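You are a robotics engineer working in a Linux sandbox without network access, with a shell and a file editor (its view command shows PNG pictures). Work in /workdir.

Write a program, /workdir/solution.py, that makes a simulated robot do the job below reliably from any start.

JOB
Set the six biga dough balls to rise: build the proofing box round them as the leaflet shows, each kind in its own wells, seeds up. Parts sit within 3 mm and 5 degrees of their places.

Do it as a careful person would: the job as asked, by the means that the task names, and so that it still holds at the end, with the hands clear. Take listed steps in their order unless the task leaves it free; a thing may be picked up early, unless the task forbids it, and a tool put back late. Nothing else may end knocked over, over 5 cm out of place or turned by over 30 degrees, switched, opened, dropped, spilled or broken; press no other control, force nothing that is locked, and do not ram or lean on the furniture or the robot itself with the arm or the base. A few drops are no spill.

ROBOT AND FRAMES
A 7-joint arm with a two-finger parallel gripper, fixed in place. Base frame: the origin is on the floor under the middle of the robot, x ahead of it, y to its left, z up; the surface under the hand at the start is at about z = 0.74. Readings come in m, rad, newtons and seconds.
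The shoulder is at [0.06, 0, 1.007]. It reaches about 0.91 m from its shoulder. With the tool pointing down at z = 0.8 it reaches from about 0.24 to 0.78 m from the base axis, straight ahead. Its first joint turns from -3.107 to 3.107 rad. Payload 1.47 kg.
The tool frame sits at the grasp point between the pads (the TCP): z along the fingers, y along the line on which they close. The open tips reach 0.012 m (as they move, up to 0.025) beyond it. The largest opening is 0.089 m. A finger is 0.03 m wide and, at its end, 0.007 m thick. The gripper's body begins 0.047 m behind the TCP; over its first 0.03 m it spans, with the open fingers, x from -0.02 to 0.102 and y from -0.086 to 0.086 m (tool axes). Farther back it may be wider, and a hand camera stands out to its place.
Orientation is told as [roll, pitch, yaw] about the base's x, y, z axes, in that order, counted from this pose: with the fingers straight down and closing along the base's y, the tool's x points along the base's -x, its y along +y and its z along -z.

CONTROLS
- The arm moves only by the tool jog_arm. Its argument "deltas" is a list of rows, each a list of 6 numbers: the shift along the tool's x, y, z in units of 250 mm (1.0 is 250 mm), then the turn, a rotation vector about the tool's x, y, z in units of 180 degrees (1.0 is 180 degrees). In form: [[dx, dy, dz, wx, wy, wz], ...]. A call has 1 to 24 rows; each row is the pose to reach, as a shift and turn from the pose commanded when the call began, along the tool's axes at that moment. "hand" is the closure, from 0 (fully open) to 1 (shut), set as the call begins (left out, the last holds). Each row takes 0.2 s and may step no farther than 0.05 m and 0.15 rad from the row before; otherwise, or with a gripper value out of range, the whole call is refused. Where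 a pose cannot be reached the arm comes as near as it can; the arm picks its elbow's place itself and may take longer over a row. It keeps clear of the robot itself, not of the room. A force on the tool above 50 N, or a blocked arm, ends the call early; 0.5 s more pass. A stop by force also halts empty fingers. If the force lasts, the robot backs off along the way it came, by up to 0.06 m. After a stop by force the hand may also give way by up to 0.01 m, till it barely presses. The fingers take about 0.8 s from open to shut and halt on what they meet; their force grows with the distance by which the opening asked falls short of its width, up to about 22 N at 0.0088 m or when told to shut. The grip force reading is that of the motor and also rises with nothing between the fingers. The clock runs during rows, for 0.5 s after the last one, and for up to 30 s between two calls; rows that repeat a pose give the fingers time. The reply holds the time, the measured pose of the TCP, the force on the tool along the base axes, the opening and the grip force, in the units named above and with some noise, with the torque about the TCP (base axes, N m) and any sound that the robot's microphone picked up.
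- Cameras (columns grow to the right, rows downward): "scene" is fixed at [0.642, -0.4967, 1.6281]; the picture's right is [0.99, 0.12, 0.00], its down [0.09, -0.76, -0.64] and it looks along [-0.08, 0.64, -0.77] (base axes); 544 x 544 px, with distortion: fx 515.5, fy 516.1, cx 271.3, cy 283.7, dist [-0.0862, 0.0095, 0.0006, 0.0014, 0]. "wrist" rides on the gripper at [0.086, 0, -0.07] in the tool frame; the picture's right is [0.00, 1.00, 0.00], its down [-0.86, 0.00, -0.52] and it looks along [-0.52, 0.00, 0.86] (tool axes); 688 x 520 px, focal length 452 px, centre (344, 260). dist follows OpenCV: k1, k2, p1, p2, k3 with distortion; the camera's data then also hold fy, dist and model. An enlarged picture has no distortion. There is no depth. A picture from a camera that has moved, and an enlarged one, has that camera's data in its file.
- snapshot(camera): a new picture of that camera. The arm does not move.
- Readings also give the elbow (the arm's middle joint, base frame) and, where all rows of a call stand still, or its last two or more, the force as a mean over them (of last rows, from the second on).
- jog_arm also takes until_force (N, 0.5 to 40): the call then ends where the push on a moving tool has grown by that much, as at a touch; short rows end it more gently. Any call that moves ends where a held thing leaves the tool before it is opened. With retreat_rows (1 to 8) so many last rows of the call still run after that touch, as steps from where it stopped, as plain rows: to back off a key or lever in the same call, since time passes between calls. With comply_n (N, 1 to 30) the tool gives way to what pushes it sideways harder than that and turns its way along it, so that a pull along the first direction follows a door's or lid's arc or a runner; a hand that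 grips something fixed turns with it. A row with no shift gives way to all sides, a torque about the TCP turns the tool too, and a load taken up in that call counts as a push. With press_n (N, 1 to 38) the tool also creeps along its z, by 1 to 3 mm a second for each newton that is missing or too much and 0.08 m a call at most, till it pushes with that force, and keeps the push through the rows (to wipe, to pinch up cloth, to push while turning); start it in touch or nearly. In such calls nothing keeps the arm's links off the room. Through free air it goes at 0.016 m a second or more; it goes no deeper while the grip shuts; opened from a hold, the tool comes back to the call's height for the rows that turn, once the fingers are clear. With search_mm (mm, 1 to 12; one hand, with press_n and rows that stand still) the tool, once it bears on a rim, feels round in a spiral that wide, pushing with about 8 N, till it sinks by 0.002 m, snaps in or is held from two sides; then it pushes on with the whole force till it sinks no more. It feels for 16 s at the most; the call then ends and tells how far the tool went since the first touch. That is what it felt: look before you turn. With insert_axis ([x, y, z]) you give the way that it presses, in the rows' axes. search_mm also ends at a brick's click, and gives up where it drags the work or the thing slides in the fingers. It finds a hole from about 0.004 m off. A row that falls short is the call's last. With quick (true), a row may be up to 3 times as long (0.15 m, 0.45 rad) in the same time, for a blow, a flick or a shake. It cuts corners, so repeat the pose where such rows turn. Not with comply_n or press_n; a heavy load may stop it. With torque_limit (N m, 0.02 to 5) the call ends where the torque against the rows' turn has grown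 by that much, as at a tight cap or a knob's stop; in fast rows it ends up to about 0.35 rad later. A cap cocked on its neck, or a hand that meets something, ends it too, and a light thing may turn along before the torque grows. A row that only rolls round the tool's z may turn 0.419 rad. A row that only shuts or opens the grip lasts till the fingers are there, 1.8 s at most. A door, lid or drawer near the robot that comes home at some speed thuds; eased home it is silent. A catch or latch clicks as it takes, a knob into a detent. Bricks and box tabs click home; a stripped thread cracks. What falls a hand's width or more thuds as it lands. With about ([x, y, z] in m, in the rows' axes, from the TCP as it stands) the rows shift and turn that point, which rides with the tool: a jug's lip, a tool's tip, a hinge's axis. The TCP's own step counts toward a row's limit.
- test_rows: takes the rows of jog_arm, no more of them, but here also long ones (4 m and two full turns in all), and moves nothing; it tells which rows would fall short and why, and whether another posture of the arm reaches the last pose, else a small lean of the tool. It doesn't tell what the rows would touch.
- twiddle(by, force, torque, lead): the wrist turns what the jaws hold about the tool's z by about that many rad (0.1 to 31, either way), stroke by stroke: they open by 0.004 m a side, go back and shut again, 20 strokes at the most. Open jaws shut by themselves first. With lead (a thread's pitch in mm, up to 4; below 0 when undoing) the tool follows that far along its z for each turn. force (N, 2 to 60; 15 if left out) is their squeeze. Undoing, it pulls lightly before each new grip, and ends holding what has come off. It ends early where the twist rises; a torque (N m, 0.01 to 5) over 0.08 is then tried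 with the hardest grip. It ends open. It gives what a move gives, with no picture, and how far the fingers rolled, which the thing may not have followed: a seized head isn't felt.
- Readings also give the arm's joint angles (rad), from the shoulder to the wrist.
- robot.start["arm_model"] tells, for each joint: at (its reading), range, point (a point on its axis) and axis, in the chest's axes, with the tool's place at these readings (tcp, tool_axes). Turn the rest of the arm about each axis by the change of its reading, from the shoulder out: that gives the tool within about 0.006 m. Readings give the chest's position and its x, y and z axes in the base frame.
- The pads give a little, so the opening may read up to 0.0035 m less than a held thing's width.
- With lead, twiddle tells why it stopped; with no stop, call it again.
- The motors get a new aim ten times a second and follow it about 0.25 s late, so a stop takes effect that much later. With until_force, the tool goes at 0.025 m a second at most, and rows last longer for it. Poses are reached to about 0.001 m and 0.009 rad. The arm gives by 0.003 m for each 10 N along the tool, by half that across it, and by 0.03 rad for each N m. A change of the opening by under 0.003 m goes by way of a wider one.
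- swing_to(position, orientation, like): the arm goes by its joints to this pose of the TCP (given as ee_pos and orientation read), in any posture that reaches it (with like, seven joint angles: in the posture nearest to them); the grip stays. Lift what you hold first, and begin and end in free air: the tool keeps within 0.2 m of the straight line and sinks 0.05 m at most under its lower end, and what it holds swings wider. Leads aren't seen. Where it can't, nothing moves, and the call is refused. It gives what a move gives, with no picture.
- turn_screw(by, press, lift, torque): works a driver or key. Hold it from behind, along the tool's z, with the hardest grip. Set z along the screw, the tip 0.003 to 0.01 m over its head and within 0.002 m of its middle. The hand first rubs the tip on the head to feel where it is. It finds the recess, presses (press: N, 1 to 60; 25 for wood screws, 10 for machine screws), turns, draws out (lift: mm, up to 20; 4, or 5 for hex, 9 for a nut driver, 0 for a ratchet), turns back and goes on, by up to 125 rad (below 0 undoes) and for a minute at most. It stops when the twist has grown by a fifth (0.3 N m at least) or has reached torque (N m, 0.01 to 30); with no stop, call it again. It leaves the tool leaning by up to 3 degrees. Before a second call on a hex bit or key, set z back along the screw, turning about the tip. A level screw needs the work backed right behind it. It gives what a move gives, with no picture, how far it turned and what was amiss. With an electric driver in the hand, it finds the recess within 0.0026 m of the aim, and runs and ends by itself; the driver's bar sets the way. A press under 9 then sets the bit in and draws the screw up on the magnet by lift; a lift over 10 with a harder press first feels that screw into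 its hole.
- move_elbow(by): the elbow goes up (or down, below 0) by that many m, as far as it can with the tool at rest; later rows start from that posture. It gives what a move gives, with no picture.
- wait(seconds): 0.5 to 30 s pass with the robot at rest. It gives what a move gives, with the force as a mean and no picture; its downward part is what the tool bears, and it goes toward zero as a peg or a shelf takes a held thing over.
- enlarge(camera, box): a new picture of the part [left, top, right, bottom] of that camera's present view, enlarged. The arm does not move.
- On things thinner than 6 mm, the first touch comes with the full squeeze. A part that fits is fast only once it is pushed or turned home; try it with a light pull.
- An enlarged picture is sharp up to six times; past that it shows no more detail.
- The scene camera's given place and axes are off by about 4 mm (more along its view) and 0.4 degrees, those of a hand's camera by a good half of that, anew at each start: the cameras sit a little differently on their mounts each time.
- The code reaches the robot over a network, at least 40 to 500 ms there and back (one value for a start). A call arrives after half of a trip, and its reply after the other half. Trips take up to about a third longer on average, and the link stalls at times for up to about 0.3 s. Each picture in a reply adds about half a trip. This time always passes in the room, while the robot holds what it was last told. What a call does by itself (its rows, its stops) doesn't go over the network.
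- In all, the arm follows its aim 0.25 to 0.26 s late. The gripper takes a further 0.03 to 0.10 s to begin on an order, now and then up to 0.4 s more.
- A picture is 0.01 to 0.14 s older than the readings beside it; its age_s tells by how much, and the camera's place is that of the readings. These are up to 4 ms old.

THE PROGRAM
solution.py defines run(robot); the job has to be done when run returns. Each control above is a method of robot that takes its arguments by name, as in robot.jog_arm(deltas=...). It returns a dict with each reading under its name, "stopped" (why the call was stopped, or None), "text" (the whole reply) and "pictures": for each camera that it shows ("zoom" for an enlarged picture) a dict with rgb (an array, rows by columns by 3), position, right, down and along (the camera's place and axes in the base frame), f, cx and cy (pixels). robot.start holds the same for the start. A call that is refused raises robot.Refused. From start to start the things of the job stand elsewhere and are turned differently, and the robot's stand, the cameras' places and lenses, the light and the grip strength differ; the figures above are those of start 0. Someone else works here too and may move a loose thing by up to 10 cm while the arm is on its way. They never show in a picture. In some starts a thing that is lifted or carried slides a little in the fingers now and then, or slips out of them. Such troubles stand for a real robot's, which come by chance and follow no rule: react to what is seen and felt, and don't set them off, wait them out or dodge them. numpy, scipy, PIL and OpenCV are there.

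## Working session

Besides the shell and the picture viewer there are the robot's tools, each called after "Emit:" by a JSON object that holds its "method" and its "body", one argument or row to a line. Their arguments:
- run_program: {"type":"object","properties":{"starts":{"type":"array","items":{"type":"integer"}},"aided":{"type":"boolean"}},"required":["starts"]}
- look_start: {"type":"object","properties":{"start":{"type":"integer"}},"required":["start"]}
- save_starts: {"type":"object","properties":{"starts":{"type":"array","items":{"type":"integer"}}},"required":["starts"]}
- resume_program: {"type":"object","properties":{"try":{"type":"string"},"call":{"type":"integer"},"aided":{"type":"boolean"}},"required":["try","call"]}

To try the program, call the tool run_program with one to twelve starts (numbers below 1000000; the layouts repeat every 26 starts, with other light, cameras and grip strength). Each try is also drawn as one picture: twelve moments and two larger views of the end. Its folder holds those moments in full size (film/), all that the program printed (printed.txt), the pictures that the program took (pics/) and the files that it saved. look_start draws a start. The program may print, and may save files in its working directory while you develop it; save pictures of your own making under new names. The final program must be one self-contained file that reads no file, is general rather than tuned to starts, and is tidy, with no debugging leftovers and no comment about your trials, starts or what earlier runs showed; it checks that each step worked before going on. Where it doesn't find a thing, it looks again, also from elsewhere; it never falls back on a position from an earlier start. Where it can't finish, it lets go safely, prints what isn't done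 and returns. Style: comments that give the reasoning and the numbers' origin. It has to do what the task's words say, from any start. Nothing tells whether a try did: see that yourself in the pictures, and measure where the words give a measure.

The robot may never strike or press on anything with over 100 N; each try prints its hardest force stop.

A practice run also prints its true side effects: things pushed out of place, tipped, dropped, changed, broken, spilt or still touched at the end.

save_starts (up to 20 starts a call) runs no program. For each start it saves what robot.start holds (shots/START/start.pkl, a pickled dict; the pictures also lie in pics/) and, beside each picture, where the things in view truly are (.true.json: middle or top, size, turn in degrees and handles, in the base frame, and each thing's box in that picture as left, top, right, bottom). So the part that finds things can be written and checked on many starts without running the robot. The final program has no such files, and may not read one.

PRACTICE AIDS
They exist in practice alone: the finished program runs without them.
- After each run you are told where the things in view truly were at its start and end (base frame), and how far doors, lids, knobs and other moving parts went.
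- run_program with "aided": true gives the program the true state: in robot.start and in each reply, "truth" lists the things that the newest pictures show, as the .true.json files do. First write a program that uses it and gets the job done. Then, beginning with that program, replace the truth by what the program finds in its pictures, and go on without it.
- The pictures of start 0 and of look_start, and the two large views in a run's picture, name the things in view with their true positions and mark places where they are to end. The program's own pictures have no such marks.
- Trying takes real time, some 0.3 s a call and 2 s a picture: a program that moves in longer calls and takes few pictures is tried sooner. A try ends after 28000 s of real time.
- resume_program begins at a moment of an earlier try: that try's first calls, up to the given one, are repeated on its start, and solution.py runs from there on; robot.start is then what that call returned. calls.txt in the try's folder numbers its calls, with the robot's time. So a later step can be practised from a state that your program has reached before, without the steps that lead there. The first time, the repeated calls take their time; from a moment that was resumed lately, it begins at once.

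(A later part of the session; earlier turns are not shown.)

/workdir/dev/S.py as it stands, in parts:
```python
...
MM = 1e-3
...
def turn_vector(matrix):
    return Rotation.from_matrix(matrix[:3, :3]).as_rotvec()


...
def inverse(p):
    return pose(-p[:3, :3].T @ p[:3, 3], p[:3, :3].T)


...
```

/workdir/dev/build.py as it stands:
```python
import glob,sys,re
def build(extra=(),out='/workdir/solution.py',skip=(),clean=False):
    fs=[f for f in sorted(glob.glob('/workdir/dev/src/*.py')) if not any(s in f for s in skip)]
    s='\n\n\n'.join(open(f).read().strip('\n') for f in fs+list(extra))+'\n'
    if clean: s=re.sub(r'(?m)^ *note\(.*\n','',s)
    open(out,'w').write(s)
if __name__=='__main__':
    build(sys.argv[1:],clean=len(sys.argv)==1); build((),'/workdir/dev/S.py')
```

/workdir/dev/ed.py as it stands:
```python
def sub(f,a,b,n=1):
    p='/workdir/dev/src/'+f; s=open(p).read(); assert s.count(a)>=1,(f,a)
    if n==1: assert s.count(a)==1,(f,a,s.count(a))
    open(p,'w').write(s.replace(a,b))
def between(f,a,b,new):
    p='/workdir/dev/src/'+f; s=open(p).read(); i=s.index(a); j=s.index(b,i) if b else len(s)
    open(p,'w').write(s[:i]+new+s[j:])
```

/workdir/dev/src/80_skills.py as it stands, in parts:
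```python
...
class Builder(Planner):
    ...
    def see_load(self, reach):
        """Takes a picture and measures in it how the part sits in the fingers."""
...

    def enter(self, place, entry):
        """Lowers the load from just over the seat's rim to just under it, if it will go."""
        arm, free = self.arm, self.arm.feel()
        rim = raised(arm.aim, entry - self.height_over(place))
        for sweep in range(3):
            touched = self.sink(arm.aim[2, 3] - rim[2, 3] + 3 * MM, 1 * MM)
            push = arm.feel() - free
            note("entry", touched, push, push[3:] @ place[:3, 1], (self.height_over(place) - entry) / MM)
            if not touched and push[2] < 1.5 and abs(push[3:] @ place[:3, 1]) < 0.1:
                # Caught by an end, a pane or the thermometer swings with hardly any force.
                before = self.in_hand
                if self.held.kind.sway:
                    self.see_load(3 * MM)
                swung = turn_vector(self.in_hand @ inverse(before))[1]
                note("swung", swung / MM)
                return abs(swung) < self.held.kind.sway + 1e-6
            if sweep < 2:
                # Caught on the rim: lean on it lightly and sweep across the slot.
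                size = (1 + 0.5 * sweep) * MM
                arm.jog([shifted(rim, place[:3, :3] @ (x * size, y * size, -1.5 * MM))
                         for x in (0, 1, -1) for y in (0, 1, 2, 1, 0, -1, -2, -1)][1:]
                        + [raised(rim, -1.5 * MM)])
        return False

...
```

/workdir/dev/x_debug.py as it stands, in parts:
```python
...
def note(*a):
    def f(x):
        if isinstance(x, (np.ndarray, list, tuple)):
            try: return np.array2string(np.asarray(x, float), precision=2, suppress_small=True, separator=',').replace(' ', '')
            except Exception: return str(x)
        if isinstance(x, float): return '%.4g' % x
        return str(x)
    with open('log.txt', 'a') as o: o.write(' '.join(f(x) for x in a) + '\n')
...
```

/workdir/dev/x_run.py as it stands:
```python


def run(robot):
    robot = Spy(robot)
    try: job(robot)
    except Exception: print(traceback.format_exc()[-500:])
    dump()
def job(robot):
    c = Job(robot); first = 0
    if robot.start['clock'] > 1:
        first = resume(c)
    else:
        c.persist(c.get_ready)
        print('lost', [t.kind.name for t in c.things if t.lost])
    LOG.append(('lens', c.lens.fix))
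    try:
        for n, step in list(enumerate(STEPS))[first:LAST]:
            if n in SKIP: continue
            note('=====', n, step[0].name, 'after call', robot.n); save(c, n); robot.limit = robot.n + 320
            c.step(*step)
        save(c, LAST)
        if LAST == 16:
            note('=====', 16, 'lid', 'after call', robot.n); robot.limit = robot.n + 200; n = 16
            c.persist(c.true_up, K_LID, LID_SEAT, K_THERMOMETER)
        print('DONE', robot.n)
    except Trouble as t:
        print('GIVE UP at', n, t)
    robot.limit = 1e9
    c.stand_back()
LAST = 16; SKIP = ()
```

```bash
cd /workdir/dev; cat > /tmp/e1.py <<'EOF'
from ed import *
between('80_skills.py','                # Caught by an end, a pane','            if sweep < 2:','''                return not (self.held.kind.sway and self.has_swung())
''')
sub('80_skills.py','''    def enter(self, place, entry):''','''    def has_swung(self):
        """Caught by an end, a pane or the thermometer swings in the fingers with hardly a push."""
        before = self.in_hand
        self.see_load(3 * MM)
        note("swung", turn_vector(self.in_hand @ inverse(before))[1] / MM)
        return abs(turn_vector(self.in_hand @ inverse(before))[1]) > self.held.kind.sway

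    def enter(self, place, entry):''')
EOF
PYTHONPATH=. python3 /tmp/e1.py; cd ..; sed -e "s/^        print('DONE', robot.n)/            a = np.random.rand() * 6.28; note('=====', 17, 'shove', 'after call', robot.n); robot.limit = robot.n + 200; n = 17\n            c.slide(c.one(K_LID), c.one(K_THERMOMETER), pose((0.003 * np.cos(a), 0.003 * np.sin(a), 0)))\n            c.persist(c.true_up, K_LID, LID_SEAT, K_THERMOMETER)\n        print('DONE', robot.n)/" dev/x_run.py > dev/x_run2.py; cat dev/x_run2.py | tail -18; cat dev/x_debug.py; python3 dev/build.py dev/x_debug.py dev/x_run2.py
```

```text
    try:
        for n, step in list(enumerate(STEPS))[first:LAST]:
            if n in SKIP: continue
            note('=====', n, step[0].name, 'after call', robot.n); save(c, n); robot.limit = robot.n + 320
            c.step(*step)
        save(c, LAST)
        if LAST == 16:
            note('=====', 16, 'lid', 'after call', robot.n); robot.limit = robot.n + 200; n = 16
            c.persist(c.true_up, K_LID, LID_SEAT, K_THERMOMETER)
            a = np.random.rand() * 6.28; note('=====', 17, 'shove', 'after call', robot.n); robot.limit = robot.n + 200; n = 17
            c.slide(c.one(K_LID), c.one(K_THERMOMETER), pose((0.003 * np.cos(a), 0.003 * np.sin(a), 0)))
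            c.persist(c.true_up, K_LID, LID_SEAT, K_THERMOMETER)
        print('DONE', robot.n)
    except Trouble as t:
        print('GIVE UP at', n, t)
    robot.limit = 1e9
    c.stand_back()
LAST = 16; SKIP = ()
import pickle, time, traceback
LOG = []
def note(*a):
    def f(x):
        if isinstance(x, (np.ndarray, list, tuple)):
            try: return np.array2string(np.asarray(x, float), precision=2, suppress_small=True, separator=',').replace(' ', '')
            except Exception: return str(x)
        if isinstance(x, float): return '%.4g' % x
        return str(x)
    with open('log.txt', 'a') as o: o.write(' '.join(f(x) for x in a) + '\n')
SHAPES = {id(v): k for k, v in list(globals().items()) if isinstance(v, Shape)}
_fit = fit
def fit(shape, where, views, slack, *a, **k):
    r = _fit(shape, where, views, slack, *a, **k)
    fr = k.get('frame', a[2] if len(a) > 2 else None)
    fr = where if fr is None else fr
    d = inverse(fr) @ r.where @ inverse(where) @ fr
    if not QUIET:
        note('  fit', SHAPES.get(id(getattr(shape, 'parts', [[shape]])[0][0])), [getattr(v, 'n', -1) for v in views], 'd', d[:3, 3] / MM, turn_vector(d) / MM, 'sup %.2f %.2f' % (r.support, r.firm), 'at', r.where[:3, 3] / MM, '%.2f' % (yaw_of(r.where) / DEG))
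        LOG.append(('fit', SHAPES.get(id(getattr(shape, 'parts', [[shape]])[0][0])), where, r.where, [getattr(v, 'n', -1) for v in views], views[0].lens.fix.copy(), r.support, fr, slack))
    return r
_search = search
def search(shape, where, views, spans, *a, **k):
    r = _search(shape, where, views, spans, *a, **k)
    if not QUIET:
        note('  search', SHAPES.get(id(getattr(shape, 'parts', [[shape]])[0][0])), [getattr(v, 'n', -1) for v in views], 'd', (r.where - where)[:3, 3] / MM, 'sup %.2f %.2f' % (r.support, r.firm), 'at', r.where[:3, 3] / MM)
        LOG.append(('fit', SHAPES.get(id(getattr(shape, 'parts', [[shape]])[0][0])), where, r.where, [getattr(v, 'n', -1) for v in views], views[0].lens.fix.copy(), r.support, where, spans))
    return r
QUIET = False; WALL = {}; T0 = time.time()
class Spy:
    limit = 150
    def __init__(s, robot):
        s.r, s.n, s.start, s.Refused, s.truth = robot, 0, robot.start, robot.Refused, {}
        s.keep(robot.start)
        if 'arm_model' not in s.start: note('no arm model'); s.start = {**s.start, 'arm_model': MODEL}
    def keep(s, r):
        for t in r.get('truth', []): s.truth[(t['name'], tuple(np.round(t['centre'], 2)))] = t
    def __getattr__(s, name):
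        def call(**k):
            s.n += 1
            if s.n > s.limit: raise SystemError('call limit')
            t0 = time.time(); r = getattr(s.r, name)(**k); s.keep(r); s.last = r
            WALL[name] = WALL.get(name, 0) + time.time() - t0
            if name in ('snapshot', 'enlarge'): note('#%d' % s.n, name, k)
            else:
                o = {a: b for a, b in k.items() if a not in ('deltas', 'like', 'position', 'orientation')}
                extra = [l for l in r['text'].split('\n') if any(w in l.lower() for w in ('sound', 'heard', 'short', 'left the', 'thud', 'click'))]
                note('#%d' % s.n, '%.1f' % r['clock'], name, len(k.get('deltas', [])), o or '', np.array(r['ee_pos']) / MM, 'F', r['force'], r['moment'], 'gap %.1f/%.0fN' % (r['finger_gap'] / MM, r['gripper_force']), 'q3 %.2f' % r['joint angles'][2], (r['stopped'] or '')[:70], *extra)
            return r
        return call
_picture = Cell.picture
def picture(self, *a, **k):
    v = _picture(self, *a, **k); v.n = self.robot.n; v.truth = self.robot.last.get('truth')
    LOG.append(('view', v.n, v.tool, v.gap, v.truth))
    return v
Cell.picture = picture
def dump():
    pickle.dump(LOG, open('log.pkl', 'wb'))
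def save(c, n):
    si = lambda t: [k for k, s in enumerate(STEPS) if s[2] is t.seat]
    st = dict(n=n, call=c.robot.n, clock=c.arm.reading['clock'], fix=c.lens.fix, cast=c.lens.cast, aim=c.arm.aim, asked=c.arm.asked_gap, table=c.table[::5].astype(np.float16), walls=c.walls, drawn=c.drawn, ee=c.robot.start['ee_pos'],
              model=(c.arm.rest, c.arm.rest_tool, c.arm.pivots, c.arm.axes, c.arm.limits),
              things=[(t.kind.name, t.where, c.things.index(t.host) if t.host else -1, si(t), t.lost) for t in c.things])
    LOG.append(('state', st)); dump(); note('wall %.0f cpu %.0f' % (time.time() - T0, time.process_time()), *['%s %.0f' % x for x in WALL.items()])
def restore(c, st):
    a = c.arm; a.rest, a.rest_tool, a.pivots, a.axes, a.limits = st["model"]
    c.lens.fix, c.lens.cast, c.table = st['fix'], st['cast'], st['table'].astype(float); c.walls = st.get('walls', c.walls); c.drawn = st.get('drawn', 0); c.arm.aim = st['aim']; c.arm.asked_gap = st['asked']
    for t, (k, w, h, si, lost) in zip(c.things, st['things']):
        t.home = w; t.where, t.host, t.seat, t.lost = w, c.things[h] if h >= 0 else None, STEPS[si[0]][2] if si else None, lost
def resume(c):
    restore(c, STATE); c.robot.n = STATE['call'] - 1; c.robot.start = {**c.robot.start, 'ee_pos': STATE['ee']}
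    return STATE['n']
```

Emit:
{"method": "run_program", "body": {
  "starts": [286,292,293,272,273,274,275,276,277,278,279,280],
  "aided": true
}}

```text
start 286: the program ran to its end; ended at 1070 s after 561 calls; force stops 0; side effects: none; picture: runs/041_start286/film.png
truly, at the start (base frame, m): proofing box base middle [0.426, 0.299, 0.799], turned -45.0 degrees; terracotta warming tile middle [0.277, 0.217, 0.748], turned 157.0 degrees; roll pan middle [0.682, 0.154, 0.752], turned -42.0 degrees; wooden rail middle [0.472, 0.438, 0.75], turned 139.0 degrees; wooden rail middle [0.58, 0.395, 0.75], turned -44.0 degrees; floured dough ball middle [0.426, 0.054, 0.77], turned -169.0 degrees; floured dough ball middle [0.636, -0.137, 0.758], turned 97.0 degrees; poppy seed dough ball middle [0.824, 0.194, 0.758], turned 147.0 degrees; poppy seed dough ball middle [0.535, 0.11, 0.77], turned -45.0 degrees; flax seed dough ball middle [0.561, -0.038, 0.77], turned -15.0 degrees; flax seed dough ball middle [0.725, 0.286, 0.758], turned 23.0 degrees; short side pane middle [0.245, 0.573, 0.797], turned -50.0 degrees; short side pane middle [0.276, 0.599, 0.797], turned -50.0 degrees; long side pane middle [0.307, 0.624, 0.797], turned -50.0 degrees; long side pane middle [0.338, 0.65, 0.797], turned -50.0 degrees; proofing box lid middle [0.164, 0.449, 0.759], turned -44.0 degrees
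truly, at the end (base frame, m): proofing box base middle [0.426, 0.299, 0.799], turned -45.0 degrees; roll pan middle [0.427, 0.3, 0.792], turned -45.0 degrees; wooden rail middle [0.391, 0.265, 0.77], turned 135.0 degrees; floured dough ball middle [0.404, 0.276, 0.802], turned -139.0 degrees; floured dough ball middle [0.452, 0.322, 0.802], turned 142.0 degrees; poppy seed dough ball middle [0.496, 0.277, 0.802], turned 146.0 degrees; poppy seed dough ball middle [0.359, 0.321, 0.802], turned -75.0 degrees; flax seed dough ball middle [0.406, 0.366, 0.802], turned 60.0 degrees; flax seed dough ball middle [0.448, 0.232, 0.802], turned -22.0 degrees; short side pane middle [0.507, 0.218, 0.809], turned 45.0 degrees; short side pane middle [0.345, 0.382, 0.809], turned -135.0 degrees; long side pane middle [0.366, 0.24, 0.809], turned -45.0 degrees; long side pane middle [0.487, 0.36, 0.809], turned -45.0 degrees; proofing box lid middle [0.425, 0.3, 0.868], turned 135.0 degrees; dial thermometer middle [0.426, 0.3, 0.865], turned -170.0 degrees; leaflet middle [0.72, 0.504, 0.873], turned -45.0 degrees
lost []
DONE 560

start 292: the program ran to its end; ended at 1120 s after 574 calls; force stops 0; side effects: none; picture: runs/041_start292/film.png
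truly, at the start (base frame, m): proofing box base middle [0.495, 0.262, 0.799], turned -53.0 degrees; terracotta warming tile middle [0.45, 0.074, 0.748], turned -51.0 degrees; roll pan middle [0.722, 0.123, 0.752], turned -41.0 degrees; wooden rail middle [0.655, 0.364, 0.75], turned -44.0 degrees; wooden rail middle [0.594, 0.371, 0.75], turned -45.0 degrees; floured dough ball middle [0.513, -0.019, 0.77], turned 56.0 degrees; floured dough ball middle [0.793, -0.094, 0.758], turned -47.0 degrees; poppy seed dough ball middle [0.63, -0.112, 0.77], turned 26.0 degrees; poppy seed dough ball middle [0.576, 0.064, 0.77], turned -128.0 degrees; flax seed dough ball middle [0.728, -0.188, 0.758], turned 0.0 degrees; flax seed dough ball middle [0.662, -0.017, 0.77], turned -45.0 degrees; short side pane middle [0.352, 0.495, 0.797], turned -29.0 degrees; short side pane middle [0.371, 0.53, 0.797], turned -29.0 degrees; long side pane middle [0.39, 0.565, 0.797], turned -29.0 degrees; long side pane middle [0.41, 0.6, 0.797], turned -29.0 degrees; proofing box lid middle [0.201, 0.394, 0.759], turned -49.0 degrees
truly, at the end (base frame, m): proofing box base middle [0.496, 0.262, 0.799], turned -53.0 degrees; roll pan middle [0.496, 0.262, 0.792], turned -53.0 degrees; floured dough ball middle [0.47, 0.241, 0.802], turned 102.0 degrees; floured dough ball middle [0.524, 0.28, 0.802], turned 0.0 degrees; poppy seed dough ball middle [0.561, 0.23, 0.802], turned -176.0 degrees; poppy seed dough ball middle [0.432, 0.292, 0.802], turned 14.0 degrees; flax seed dough ball middle [0.484, 0.333, 0.802], turned -8.0 degrees; flax seed dough ball middle [0.508, 0.193, 0.802], turned -158.0 degrees; short side pane middle [0.352, 0.495, 0.797], turned -29.0 degrees; short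 side pane middle [0.371, 0.53, 0.797], turned -29.0 degrees; long side pane middle [0.433, 0.202, 0.856], turned -53.0 degrees; long side pane middle [0.564, 0.313, 0.809], turned -53.0 degrees; proofing box lid middle [0.201, 0.394, 0.759], turned -49.0 degrees; dial thermometer middle [0.93, 0.058, 0.753], turned -25.0 degrees
lost []
Trying again: a move ended early (stopped in row 6: the held thing left the tool; the commanded pose is now the measured one).
Trying again: a move ended early (stopped in row 1: the held thing left the tool; the commanded pose is now the measured one).
Trying again: the long side pane is not where it was.
Trying again: the long side pane is not where it was.
Trying again: a long side pane is nowhere to be seen.
GIVE UP at 11 a long side pane is nowhere to be seen

start 293: the program ran to its end; ended at 1548 s after 755 calls; force stops 0; side effects: none; picture: runs/041_start293/film.png
truly, at the start (base frame, m): proofing box base middle [0.463, -0.09, 0.799], turned -90.0 degrees; terracotta warming tile middle [0.306, -0.109, 0.748], turned -116.0 degrees; roll pan middle [0.539, -0.367, 0.752], turned -93.0 degrees; wooden rail middle [0.606, -0.035, 0.75], turned -93.0 degrees; wooden rail middle [0.655, -0.115, 0.75], turned -84.0 degrees; floured dough ball middle [0.4, -0.405, 0.77], turned -96.0 degrees; floured dough ball middle [0.683, -0.354, 0.758], turned -38.0 degrees; poppy seed dough ball middle [0.411, -0.289, 0.77], turned -47.0 degrees; poppy seed dough ball middle [0.377, -0.496, 0.77], turned 82.0 degrees; flax seed dough ball middle [0.625, -0.532, 0.758], turned -61.0 degrees; flax seed dough ball middle [0.47, -0.52, 0.758], turned 156.0 degrees; short side pane middle [0.526, 0.2, 0.797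], turned -77.0 degrees; short side pane middle [0.565, 0.21, 0.797], turned -77.0 degrees; long side pane middle [0.604, 0.219, 0.797], turned -77.0 degrees; long side pane middle [0.643, 0.228, 0.797], turned -77.0 degrees; proofing box lid middle [0.376, 0.201, 0.759], turned -88.0 degrees
truly, at the end (base frame, m): proofing box base middle [0.463, -0.087, 0.799], turned -90.0 degrees; roll pan middle [0.463, -0.087, 0.792], turned -90.0 degrees; floured dough ball middle [0.431, -0.088, 0.802], turned 69.0 degrees; floured dough ball middle [0.496, -0.086, 0.802], turned 97.0 degrees; poppy seed dough ball middle [0.496, -0.151, 0.802], turned -137.0 degrees; poppy seed dough ball middle [0.431, -0.024, 0.802], turned 142.0 degrees; flax seed dough ball middle [0.43, -0.151, 0.802], turned 164.0 degrees; flax seed dough ball middle [0.496, -0.023, 0.802], turned 21.0 degrees; short side pane middle [0.463, 0.028, 0.809], turned -180.0 degrees; short side pane middle [0.464, -0.202, 0.809], turned -180.0 degrees; long side pane middle [0.548, -0.088, 0.809], turned 90.0 degrees; long side pane middle [0.378, -0.087, 0.809], turned 90.0 degrees; proofing box lid middle [0.463, -0.086, 0.868], turned 90.0 degrees; dial thermometer middle [0.462, -0.085, 0.865], turned -63.0 degrees; leaflet middle [0.819, -0.085, 0.873], turned -94.0 degrees
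lost []
Trying again: the hand touched something on its way.
Trying again: the wooden rail does not go in.
Trying again: the wooden rail does not go in.
Trying again: the dial thermometer had to be laid down first.
DONE 754

start 272: the program ran to its end; ended at 1214 s after 703 calls; force stops 0; side effects: none; picture: runs/041_start272/film.png
truly, at the start (base frame, m): proofing box base middle [0.405, 0.299, 0.799], turned -43.0 degrees; terracotta warming tile middle [0.294, 0.198, 0.748], turned -53.0 degrees; roll pan middle [0.682, 0.153, 0.752], turned -51.0 degrees; wooden rail middle [0.543, 0.355, 0.75], turned -51.0 degrees; wooden rail middle [0.621, 0.392, 0.75], turned -51.0 degrees; floured dough ball middle [0.451, 0.032, 0.77], turned 42.0 degrees; floured dough ball middle [0.692, -0.116, 0.758], turned -160.0 degrees; poppy seed dough ball middle [0.39, 0.072, 0.758], turned 149.0 degrees; poppy seed dough ball middle [0.834, -0.04, 0.758], turned -146.0 degrees; flax seed dough ball middle [0.616, -0.068, 0.77], turned 86.0 degrees; flax seed dough ball middle [0.531, 0.108, 0.77], turned -126.0 degrees; short side pane middle [0.269, 0.579, 0.797], turned -56.0 degrees; short side pane middle [0.302, 0.601, 0.797], turned -56.0 degrees; long side pane middle [0.335, 0.624, 0.797], turned -56.0 degrees; long side pane middle [0.369, 0.646, 0.797], turned -56.0 degrees; proofing box lid middle [0.137, 0.497, 0.759], turned -53.0 degrees
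truly, at the end (base frame, m): proofing box base middle [0.406, 0.3, 0.799], turned -43.0 degrees; roll pan middle [0.405, 0.299, 0.792], turned -43.0 degrees; wooden rail middle [0.371, 0.264, 0.77], turned -43.0 degrees; floured dough ball middle [0.384, 0.274, 0.802], turned 135.0 degrees; floured dough ball middle [0.429, 0.323, 0.802], turned -112.0 degrees; poppy seed dough ball middle [0.337, 0.318, 0.802], turned -163.0 degrees; poppy seed dough ball middle [0.474, 0.279, 0.802], turned -103.0 degrees; flax seed dough ball middle [0.381, 0.366, 0.802], turned -16.0 degrees; flax seed dough ball middle [0.43, 0.231, 0.802], turned 117.0 degrees; short side pane middle [0.489, 0.221, 0.809], turned 47.0 degrees; short side pane middle [0.322, 0.379, 0.809], turned -133.0 degrees; long side pane middle [0.347, 0.238, 0.809], turned -43.0 degrees; long side pane middle [0.463, 0.362, 0.809], turned -43.0 degrees; proofing box lid middle [0.407, 0.3, 0.868], turned 137.0 degrees; dial thermometer middle [0.408, 0.299, 0.865], turned -32.0 degrees
lost []
Trying again: the dial thermometer does not go in.
Trying again: the dial thermometer does not go in.
DONE 702

start 273: the program ran to its end; ended at 1025 s after 515 calls; force stops 0; side effects: none; picture: runs/041_start273/film.png
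truly, at the start (base frame, m): proofing box base middle [0.522, 0.076, 0.799], turned -93.0 degrees; terracotta warming tile middle [0.363, 0.081, 0.748], turned -83.0 degrees; roll pan middle [0.68, -0.21, 0.752], turned -13.0 degrees; wooden rail middle [0.648, 0.039, 0.75], turned -88.0 degrees; wooden rail middle [0.686, 0.004, 0.75], turned 92.0 degrees; floured dough ball middle [0.395, -0.105, 0.77], turned 19.0 degrees; floured dough ball middle [0.321, -0.312, 0.763], turned 132.0 degrees; poppy seed dough ball middle [0.437, -0.312, 0.77], turned -96.0 degrees; poppy seed dough ball middle [0.524, -0.118, 0.763], turned 109.0 degrees; flax seed dough ball middle [0.501, -0.423, 0.758], turned -16.0 degrees; flax seed dough ball middle [0.408, -0.43, 0.758], turned 11.0 degrees; short side pane middle [0.581, 0.319, 0.797], turned -77.0 degrees; short side pane middle [0.619, 0.328, 0.797], turned -77.0 degrees; long side pane middle [0.658, 0.337, 0.797], turned -77.0 degrees; long side pane middle [0.697, 0.346, 0.797], turned -77.0 degrees; proofing box lid middle [0.436, 0.407, 0.759], turned -88.0 degrees
truly, at the end (base frame, m): proofing box base middle [0.522, 0.076, 0.799], turned -93.0 degrees; roll pan middle [0.523, 0.076, 0.792], turned 87.0 degrees; floured dough ball middle [0.554, 0.076, 0.802], turned 167.0 degrees; floured dough ball middle [0.491, 0.078, 0.802], turned 176.0 degrees; poppy seed dough ball middle [0.492, 0.142, 0.802], turned 44.0 degrees; poppy seed dough ball middle [0.553, 0.01, 0.802], turned 80.0 degrees; flax seed dough ball middle [0.56, 0.138, 0.802], turned 27.0 degrees; flax seed dough ball middle [0.488, 0.014, 0.802], turned 54.0 degrees; short side pane middle [0.579, 0.318, 0.797], turned -77.0 degrees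; short side pane middle [0.618, 0.327, 0.797], turned -77.0 degrees; long side pane middle [0.657, 0.337, 0.797], turned -77.0 degrees; long side pane middle [0.331, 0.061, 0.742], turned 68.0 degrees; proofing box lid middle [0.436, 0.407, 0.759], turned -88.0 degrees; dial thermometer middle [0.638, -0.399, 0.762], turned -77.0 degrees
lost []
Trying again: the poppy seed dough ball is not where it was.
Trying again: the long side pane is not where it was.
Trying again: the long side pane is not where it was.
Trying again: a long side pane is nowhere to be seen.
GIVE UP at 10 a long side pane is nowhere to be seen

start 274: the program ran to its end; ended at 1457 s after 681 calls; force stops 0; side effects: none; picture: runs/041_start274/film.png
truly, at the start (base frame, m): proofing box base middle [0.461, -0.061, 0.799], turned -92.0 degrees; terracotta warming tile middle [0.308, -0.025, 0.748], turned 82.0 degrees; roll pan middle [0.578, -0.36, 0.752], turned -7.0 degrees; wooden rail middle [0.584, -0.152, 0.75], turned -90.0 degrees; wooden rail middle [0.651, -0.035, 0.75], turned -75.0 degrees; floured dough ball middle [0.308, -0.218, 0.758], turned 153.0 degrees; floured dough ball middle [0.348, -0.456, 0.77], turned -74.0 degrees; poppy seed dough ball middle [0.377, -0.37, 0.77], turned -81.0 degrees; poppy seed dough ball middle [0.406, -0.3, 0.77], turned -90.0 degrees; flax seed dough ball middle [0.368, -0.546, 0.758], turned -2.0 degrees; flax seed dough ball middle [0.49, -0.596, 0.758], turned -75.0 degrees; short side pane middle [0.556, 0.198, 0.797], turned -65.0 degrees; short side pane middle [0.593, 0.215, 0.797], turned -65.0 degrees; long side pane middle [0.629, 0.232, 0.797], turned -65.0 degrees; long side pane middle [0.665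, 0.249, 0.797], turned -65.0 degrees; proofing box lid middle [0.36, 0.213, 0.759], turned -90.0 degrees
truly, at the end (base frame, m): proofing box base middle [0.465, -0.126, 0.799], turned -92.0 degrees; roll pan middle [0.465, -0.127, 0.792], turned 88.0 degrees; floured dough ball middle [0.432, -0.126, 0.802], turned 31.0 degrees; floured dough ball middle [0.498, -0.128, 0.802], turned 89.0 degrees; poppy seed dough ball middle [0.435, -0.062, 0.802], turned -143.0 degrees; poppy seed dough ball middle [0.495, -0.193, 0.802], turned -47.0 degrees; flax seed dough ball middle [0.498, -0.064, 0.802], turned 162.0 degrees; flax seed dough ball middle [0.43, -0.19, 0.802], turned -92.0 degrees; short side pane middle [0.469, -0.01, 0.809], turned 178.0 degrees; short side pane middle [0.631, 0.235, 0.772], turned -66.0 degrees; long side pane middle [0.549, -0.129, 0.809], turned 88.0 degrees; long side pane middle [0.38, -0.124, 0.809], turned 88.0 degrees; proofing box lid middle [0.36, 0.213, 0.759], turned -90.0 degrees; dial thermometer middle [0.526, -0.508, 0.783], turned -114.0 degrees
lost ['floured dough ball']
Trying again: the proofing box base is not where it was.
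Trying again: the floured dough ball is not where it was.
Trying again: there is no way to take the floured dough ball.
Trying again: there is no way to take the floured dough ball.
Trying again: the floured dough ball is not where it was.
Trying again: a move ended early (stopped in row 6: the held thing left the tool; the commanded pose is now the measured one).
Trying again: a short side pane is nowhere to be seen.
GIVE UP at 13 a short side pane is nowhere to be seen

start 275: the program ran to its end; ended at 1199 s after 606 calls; force stops 0; side effects: none; picture: runs/041_start275/film.png
truly, at the start (base frame, m): proofing box base middle [0.467, -0.044, 0.799], turned -97.0 degrees; terracotta warming tile middle [0.306, -0.044, 0.748], turned -93.0 degrees; roll pan middle [0.558, -0.306, 0.752], turned -95.0 degrees; wooden rail middle [0.609, -0.067, 0.75], turned -88.0 degrees; wooden rail middle [0.653, -0.063, 0.75], turned -94.0 degrees; floured dough ball middle [0.37, -0.524, 0.758], turned -170.0 degrees; floured dough ball middle [0.398, -0.3, 0.77], turned 132.0 degrees; poppy seed dough ball middle [0.386, -0.395, 0.77], turned 7.0 degrees; poppy seed dough ball middle [0.264, -0.491, 0.763], turned -180.0 degrees; flax seed dough ball middle [0.312, -0.161, 0.758], turned 92.0 degrees; flax seed dough ball middle [0.469, -0.499, 0.758], turned -150.0 degrees; short side pane middle [0.533, 0.201, 0.797], turned -82.0 degrees; short side pane middle [0.573, 0.206, 0.797], turned -82.0 degrees; long side pane middle [0.612, 0.212, 0.797], turned -82.0 degrees; long side pane middle [0.652, 0.217, 0.797], turned -82.0 degrees; proofing box lid middle [0.386, 0.274, 0.759], turned -92.0 degrees
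truly, at the end (base frame, m): proofing box base middle [0.467, -0.046, 0.799], turned -97.0 degrees; roll pan middle [0.467, -0.046, 0.792], turned -97.0 degrees; floured dough ball middle [0.434, -0.043, 0.802], turned -9.0 degrees; floured dough ball middle [0.501, -0.052, 0.802], turned -70.0 degrees; poppy seed dough ball middle [0.492, -0.114, 0.802], turned -44.0 degrees; poppy seed dough ball middle [0.441, 0.023, 0.802], turned 54.0 degrees; flax seed dough ball middle [0.508, 0.014, 0.802], turned 70.0 degrees; flax seed dough ball middle [0.428, -0.105, 0.802], turned 68.0 degrees; short side pane middle [0.482, 0.069, 0.809], turned 173.0 degrees; short side pane middle [0.454, -0.16, 0.809], turned 173.0 degrees; long side pane middle [0.552, -0.056, 0.809], turned 83.0 degrees; long side pane middle [0.383, -0.035, 0.809], turned 83.0 degrees; proofing box lid middle [0.468, -0.045, 0.868], turned -97.0 degrees; dial thermometer middle [0.468, -0.044, 0.865], turned -162.0 degrees; leaflet middle [0.802, -0.04, 0.873], turned -93.0 degrees; slotted pane stand middle [0.591, 0.209, 0.755], turned -82.0 degrees
lost []
DONE 605

start 276: the program ran to its end; ended at 1353 s after 606 calls; force stops 0; side effects: none; picture: runs/041_start276/film.png
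truly, at the start (base frame, m): proofing box base middle [0.444, 0.294, 0.799], turned -44.0 degrees; terracotta warming tile middle [0.413, 0.115, 0.748], turned 128.0 degrees; roll pan middle [0.687, 0.189, 0.752], turned 43.0 degrees; wooden rail middle [0.587, 0.352, 0.75], turned -30.0 degrees; wooden rail middle [0.5, 0.543, 0.75], turned 131.0 degrees; floured dough ball middle [0.554, 0.065, 0.77], turned -124.0 degrees; floured dough ball middle [0.883, -0.043, 0.758], turned -112.0 degrees; poppy seed dough ball middle [0.767, 0.044, 0.758], turned -137.0 degrees; poppy seed dough ball middle [0.668, -0.158, 0.758], turned 53.0 degrees; flax seed dough ball middle [0.771, -0.107, 0.758], turned -16.0 degrees; flax seed dough ball middle [0.617, 0.016, 0.77], turned -48.0 degrees; short side pane middle [0.279, 0.527, 0.797], turned -45.0 degrees; short side pane middle [0.307, 0.555, 0.797], turned -45.0 degrees; long side pane middle [0.336, 0.583, 0.797], turned -45.0 degrees; long side pane middle [0.364, 0.612, 0.797], turned -45.0 degrees; proofing box lid middle [0.176, 0.446, 0.759], turned -46.0 degrees
truly, at the end (base frame, m): proofing box base middle [0.443, 0.294, 0.799], turned -44.0 degrees; roll pan middle [0.443, 0.293, 0.792], turned -44.0 degrees; floured dough ball middle [0.421, 0.269, 0.802], turned -93.0 degrees; floured dough ball middle [0.466, 0.317, 0.802], turned -20.0 degrees; poppy seed dough ball middle [0.374, 0.314, 0.802], turned -76.0 degrees; poppy seed dough ball middle [0.514, 0.272, 0.802], turned -66.0 degrees; flax seed dough ball middle [0.419, 0.361, 0.802], turned 166.0 degrees; flax seed dough ball middle [0.468, 0.225, 0.802], turned 13.0 degrees; short side pane middle [0.526, 0.214, 0.809], turned 46.0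 degrees; short side pane middle [0.361, 0.374, 0.809], turned -134.0 degrees; long side pane middle [0.384, 0.233, 0.809], turned -44.0 degrees; long side pane middle [0.502, 0.355, 0.809], turned -44.0 degrees; proofing box lid middle [0.445, 0.293, 0.868], turned 136.0 degrees; dial thermometer middle [0.445, 0.294, 0.865], turned -165.0 degrees; slotted pane stand middle [0.321, 0.568, 0.755], turned -45.0 degrees
lost []
Trying again: the long side pane does not go in.
DONE 605

start 277: the program ran to its end; ended at 1156 s after 593 calls; force stops 0; side effects: none; picture: runs/041_start277/film.png
truly, at the start (base frame, m): proofing box base middle [0.398, 0.337, 0.799], turned -47.0 degrees; terracotta warming tile middle [0.269, 0.221, 0.748], turned -44.0 degrees; roll pan middle [0.682, 0.199, 0.752], turned -138.0 degrees; wooden rail middle [0.502, 0.416, 0.75], turned -43.0 degrees; wooden rail middle [0.576, 0.41, 0.75], turned -45.0 degrees; floured dough ball middle [0.352, 0.12, 0.758], turned -97.0 degrees; floured dough ball middle [0.555, 0.084, 0.77], turned -91.0 degrees; poppy seed dough ball middle [0.604, -0.083, 0.758], turned -19.0 degrees; poppy seed dough ball middle [0.64, 0.015, 0.77], turned 143.0 degrees; flax seed dough ball middle [0.833, 0.048, 0.758], turned -122.0 degrees; flax seed dough ball middle [0.467, 0.055, 0.77], turned 145.0 degrees; short side pane middle [0.223, 0.589, 0.797], turned -30.0 degrees; short side pane middle [0.243, 0.623, 0.797], turned -30.0 degrees; long side pane middle [0.263, 0.658, 0.797], turned -30.0 degrees; long side pane middle [0.283, 0.693, 0.797], turned -30.0 degrees; proofing box lid middle [0.136, 0.453, 0.759], turned -46.0 degrees
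truly, at the end (base frame, m): proofing box base middle [0.398, 0.337, 0.799], turned -47.0 degrees; roll pan middle [0.399, 0.337, 0.792], turned 133.0 degrees; floured dough ball middle [0.375, 0.314, 0.802], turned -69.0 degrees; floured dough ball middle [0.422, 0.358, 0.802], turned -79.0 degrees; poppy seed dough ball middle [0.467, 0.312, 0.802], turned 40.0 degrees; poppy seed dough ball middle [0.333, 0.362, 0.802], turned -69.0 degrees; flax seed dough ball middle [0.38, 0.406, 0.802], turned -3.0 degrees; flax seed dough ball middle [0.419, 0.267, 0.802], turned -157.0 degrees; short side pane middle [0.476, 0.252, 0.809], turned 43.0 degrees; short side pane middle [0.319, 0.421, 0.809], turned 43.0 degrees; long side pane middle [0.335, 0.279, 0.809], turned -47.0 degrees; long side pane middle [0.461, 0.395, 0.809], turned -47.0 degrees; proofing box lid middle [0.397, 0.337, 0.868], turned 133.0 degrees; dial thermometer middle [0.397, 0.337, 0.865], turned -114.0 degrees; leaflet middle [0.647, 0.591, 0.873], turned -46.0 degrees
lost []
Trying again: the dial thermometer had to be laid down first.
DONE 592

start 278: the program ran to its end; ended at 1024 s after 554 calls; force stops 0; side effects: none; picture: runs/041_start278/film.png
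truly, at the start (base frame, m): proofing box base middle [0.423, 0.382, 0.799], turned -43.0 degrees; terracotta warming tile middle [0.319, 0.242, 0.748], turned -49.0 degrees; roll pan middle [0.686, 0.232, 0.752], turned -49.0 degrees; wooden rail middle [0.476, 0.519, 0.75], turned -42.0 degrees; wooden rail middle [0.533, 0.543, 0.75], turned 140.0 degrees; floured dough ball middle [0.557, -0.035, 0.763], turned -31.0 degrees; floured dough ball middle [0.613, 0.1, 0.77], turned 17.0 degrees; poppy seed dough ball middle [0.554, 0.17, 0.77], turned 80.0 degrees; flax seed dough ball middle [0.66, -0.042, 0.758], turned -104.0 degrees; flax seed dough ball middle [0.433, 0.177, 0.758], turned 46.0 degrees; short side pane middle [0.27, 0.616, 0.797], turned -26.0 degrees; short side pane middle [0.287, 0.652, 0.797], turned -26.0 degrees; long side pane middle [0.305, 0.688, 0.797], turned -26.0 degrees; long side pane middle [0.323, 0.724, 0.797], turned -26.0 degrees; proofing box lid middle [0.139, 0.52, 0.759], turned -49.0 degrees; dial thermometer middle [0.788, 0.335, 0.753], turned -128.0 degrees
truly, at the end (base frame, m): proofing box base middle [0.425, 0.38, 0.799], turned -43.0 degrees; roll pan middle [0.426, 0.38, 0.792], turned -43.0 degrees; floured dough ball middle [0.447, 0.405, 0.802], turned -69.0 degrees; floured dough ball middle [0.404, 0.356, 0.802], turned 19.0 degrees; poppy seed dough ball middle [0.495, 0.361, 0.802], turned 81.0 degrees; poppy seed dough ball middle [0.356, 0.4, 0.802], turned 65.0 degrees; flax seed dough ball middle [0.401, 0.45, 0.802], turned 47.0 degrees; flax seed dough ball middle [0.45, 0.313, 0.802], turned 19.0 degrees; short side pane middle [0.509, 0.302, 0.809], turned 47.0 degrees; short side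 pane middle [0.341, 0.459, 0.809], turned 47.0 degrees; long side pane middle [0.367, 0.319, 0.809], turned -43.0 degrees; long side pane middle [0.483, 0.444, 0.809], turned -43.0 degrees; proofing box lid middle [0.426, 0.379, 0.868], turned 137.0 degrees; dial thermometer middle [0.426, 0.378, 0.865], turned 129.0 degrees; leaflet middle [0.663, 0.617, 0.873], turned -42.0 degrees; floured board middle [0.563, 0.096, 0.746], turned -45.0 degrees
lost []
Trying again: the proofing box lid is not where it was.
GIVE UP at 17 a move ended early (the arm fell short)

start 279: the program ran to its end; ended at 1099 s after 387 calls; force stops 0; side effects: none; picture: runs/041_start279/film.png
truly, at the start (base frame, m): proofing box base middle [0.426, 0.299, 0.799], turned -45.0 degrees; terracotta warming tile middle [0.274, 0.234, 0.748], turned -31.0 degrees; roll pan middle [0.696, 0.197, 0.752], turned -39.0 degrees; wooden rail middle [0.55, 0.383, 0.75], turned 122.0 degrees; wooden rail middle [0.262, 0.358, 0.75], turned 44.0 degrees; floured dough ball middle [0.537, -0.008, 0.77], turned 93.0 degrees; floured dough ball middle [0.846, -0.009, 0.758], turned 141.0 degrees; poppy seed dough ball middle [0.665, -0.087, 0.758], turned -138.0 degrees; poppy seed dough ball middle [0.459, 0.03, 0.77], turned -162.0 degrees; flax seed dough ball middle [0.716, -0.015, 0.758], turned -96.0 degrees; flax seed dough ball middle [0.578, 0.098, 0.77], turned 92.0 degrees; short side pane middle [0.277, 0.567, 0.797], turned -17.0 degrees; short side pane middle [0.288, 0.605, 0.797], turned -17.0 degrees; long side pane middle [0.3, 0.644, 0.797], turned -17.0 degrees; long side pane middle [0.312, 0.682, 0.797], turned -17.0 degrees; proofing box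 lid middle [0.124, 0.459, 0.759], turned -49.0 degrees
truly, at the end (base frame, m): proofing box base middle [0.426, 0.299, 0.799], turned -45.0 degrees; roll pan middle [0.427, 0.299, 0.792], turned -45.0 degrees; floured dough ball middle [0.537, -0.008, 0.77], turned 93.0 degrees; floured dough ball middle [0.45, 0.322, 0.802], turned -143.0 degrees; poppy seed dough ball middle [0.665, -0.087, 0.758], turned -138.0 degrees; poppy seed dough ball middle [0.459, 0.03, 0.77], turned -162.0 degrees; flax seed dough ball middle [0.716, -0.015, 0.758], turned -96.0 degrees; flax seed dough ball middle [0.506, 0.08, 0.77], turned 94.0 degrees; short side pane middle [0.277, 0.567, 0.797], turned -17.0 degrees; short side pane middle [0.288, 0.605, 0.797], turned -17.0 degrees; long side pane middle [0.3, 0.644, 0.797], turned -17.0 degrees; long side pane middle [0.312, 0.682, 0.797], turned -17.0 degrees; proofing box lid middle [0.124, 0.459, 0.759], turned -49.0 degrees; dial thermometer middle [0.919, 0.155, 0.753], turned -104.0 degrees; floured board middle [0.555, 0.035, 0.746], turned -43.0 degrees; thermometer block middle [0.785, 0.046, 0.772], turned -47.0 degrees
lost ['thermometer block']
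Trying again: the hand touched something on its way.
Trying again: the floured dough ball is not where it was.
Trying again: the floured dough ball is not where it was.
Trying again: there is no way to take the floured dough ball.
Trying again: there is no way to take the floured dough ball.
Trying again: there is no way to take the floured dough ball.
Trying again: there is no way to take the floured dough ball.
Trying again: the hand touched something on its way.
Trying again: there is no way to take the floured dough ball.
GIVE UP at 5 there is no way to take the floured dough ball

start 280: the program ran to its end; ended at 1450 s after 763 calls; force stops 0; side effects: none; picture: runs/041_start280/film.png
truly, at the start (base frame, m): proofing box base middle [0.422, 0.365, 0.799], turned -44.0 degrees; terracotta warming tile middle [0.282, 0.278, 0.748], turned -49.0 degrees; roll pan middle [0.697, 0.226, 0.752], turned -45.0 degrees; wooden rail middle [0.516, 0.457, 0.75], turned -51.0 degrees; wooden rail middle [0.572, 0.545, 0.75], turned -38.0 degrees; floured dough ball middle [0.386, 0.165, 0.758], turned 67.0 degrees; floured dough ball middle [0.595, 0.051, 0.77], turned -118.0 degrees; poppy seed dough ball middle [0.456, 0.115, 0.77], turned 105.0 degrees; poppy seed dough ball middle [0.762, 0.342, 0.758], turned -172.0 degrees; flax seed dough ball middle [0.748, 0.045, 0.758], turned 96.0 degrees; flax seed dough ball middle [0.564, -0.032, 0.764], turned 125.0 degrees; short side pane middle [0.267, 0.604, 0.797], turned -37.0 degrees; short side pane middle [0.291, 0.636, 0.797], turned -37.0 degrees; long side pane middle [0.315, 0.668, 0.797], turned -37.0 degrees; long side pane middle [0.339, 0.7, 0.797], turned -37.0 degrees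; proofing box lid middle [0.141, 0.519, 0.759], turned -42.0 degrees
truly, at the end (base frame, m): proofing box base middle [0.42, 0.362, 0.799], turned -44.0 degrees; roll pan middle [0.42, 0.362, 0.792], turned -44.0 degrees; floured dough ball middle [0.398, 0.338, 0.802], turned 112.0 degrees; floured dough ball middle [0.443, 0.385, 0.802], turned -109.0 degrees; poppy seed dough ball middle [0.486, 0.34, 0.802], turned -74.0 degrees; poppy seed dough ball middle [0.35, 0.383, 0.802], turned 10.0 degrees; flax seed dough ball middle [0.397, 0.431, 0.802], turned 157.0 degrees; flax seed dough ball middle [0.444, 0.294, 0.802], turned 167.0 degrees; short side pane middle [0.503, 0.282, 0.809], turned 46.0 degrees; short side pane middle [0.337, 0.442, 0.809], turned 46.0 degrees; long side pane middle [0.36, 0.301, 0.809], turned -44.0 degrees; long side pane middle [0.48, 0.423, 0.809], turned -44.0 degrees; proofing box lid middle [0.42, 0.362, 0.868], turned 136.0 degrees; dial thermometer middle [0.421, 0.362, 0.865], turned 167.0 degrees; slotted pane stand middle [0.301, 0.649, 0.755], turned -37.0 degrees
lost []
Trying again: the floured dough ball is not where it was.
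Trying again: the flax seed dough ball lies 3.2 mm off.
Trying again: the dial thermometer had to be laid down first.
Trying again: the dial thermometer does not go in.
DONE 762
```

```bash
cd /workdir; python3 dev/build.py; cat dev/lg.sh; for r in 292 273 274 279; do echo == $r; grep -n "=====\|TROUBLE" runs/041_start$r/log.txt | cut -c1-110 | tail -14; done
```

```text
#!/bin/bash
# lg.sh RUN from to : compact log between two call numbers
awk -v a=$2 -v b=$3 '/^#/{n=substr($1,2)+0} n>=a&&n<=b' runs/$1*/log.txt | grep -v snapshot | sed -E "s/jog_arm/j/; s/ q3 [-0-9.]*//; s/\{'hand': ([0-9.]{1,5})[0-9]*\}/h\1/; s/\{'until_force': ([0-9.]*)\}/u\1/; s/stopped in row ([0-9]*): the force.*/TOUCH\1/" | cut -c1-${4:-150}
== 292
613:===== 3 roll pan after call 119
652:===== 4 floured dough ball after call 140
760:===== 5 floured dough ball after call 177
808:TROUBLE a move ended early (stopped in row 6: the held thing left the tool; the commanded pose is now the 
951:===== 6 poppy seed dough ball after call 232
1005:===== 7 poppy seed dough ball after call 263
1061:===== 8 flax seed dough ball after call 296
1118:===== 9 flax seed dough ball after call 329
1146:TROUBLE a move ended early (stopped in row 1: the held thing left the tool; the commanded pose is now the
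1220:===== 10 long side pane after call 386
1288:===== 11 long side pane after call 416
1418:TROUBLE the long side pane is not where it was
1442:TROUBLE the long side pane is not where it was
1721:TROUBLE a long side pane is nowhere to be seen
== 273
499:===== 1 wooden rail after call 54
548:===== 2 wooden rail after call 83
592:===== 3 roll pan after call 108
639:===== 4 floured dough ball after call 134
749:===== 5 floured dough ball after call 173
856:===== 6 poppy seed dough ball after call 209
880:TROUBLE the poppy seed dough ball is not where it was
948:===== 7 poppy seed dough ball after call 257
1004:===== 8 flax seed dough ball after call 292
1058:===== 9 flax seed dough ball after call 323
1112:===== 10 long side pane after call 354
1326:TROUBLE the long side pane is not where it was
1347:TROUBLE the long side pane is not where it was
1630:TROUBLE a long side pane is nowhere to be seen
== 274
1265:TROUBLE the floured dough ball is not where it was
1362:TROUBLE there is no way to take the floured dough ball
1458:TROUBLE there is no way to take the floured dough ball
1554:TROUBLE the floured dough ball is not where it was
1726:===== 6 poppy seed dough ball after call 363
1781:===== 7 poppy seed dough ball after call 395
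1838:===== 8 flax seed dough ball after call 429
1890:===== 9 flax seed dough ball after call 459
1942:===== 10 long side pane after call 489
1998:===== 11 long side pane after call 520
2044:===== 12 short side pane after call 546
2094:===== 13 short side pane after call 574
2107:TROUBLE a move ended early (stopped in row 6: the held thing left the tool; the commanded pose is now the
2264:TROUBLE a short side pane is nowhere to be seen
== 279
507:===== 1 wooden rail after call 52
564:===== 2 wooden rail after call 87
607:===== 3 roll pan after call 111
645:===== 4 floured dough ball after call 131
693:TROUBLE the hand touched something on its way
870:TROUBLE the floured dough ball is not where it was
1027:===== 5 floured dough ball after call 228
1062:TROUBLE the floured dough ball is not where it was
1133:TROUBLE there is no way to take the floured dough ball
1283:TROUBLE there is no way to take the floured dough ball
1433:TROUBLE there is no way to take the floured dough ball
1583:TROUBLE there is no way to take the floured dough ball
1745:TROUBLE the hand touched something on its way
1898:TROUBLE there is no way to take the floured dough ball
```

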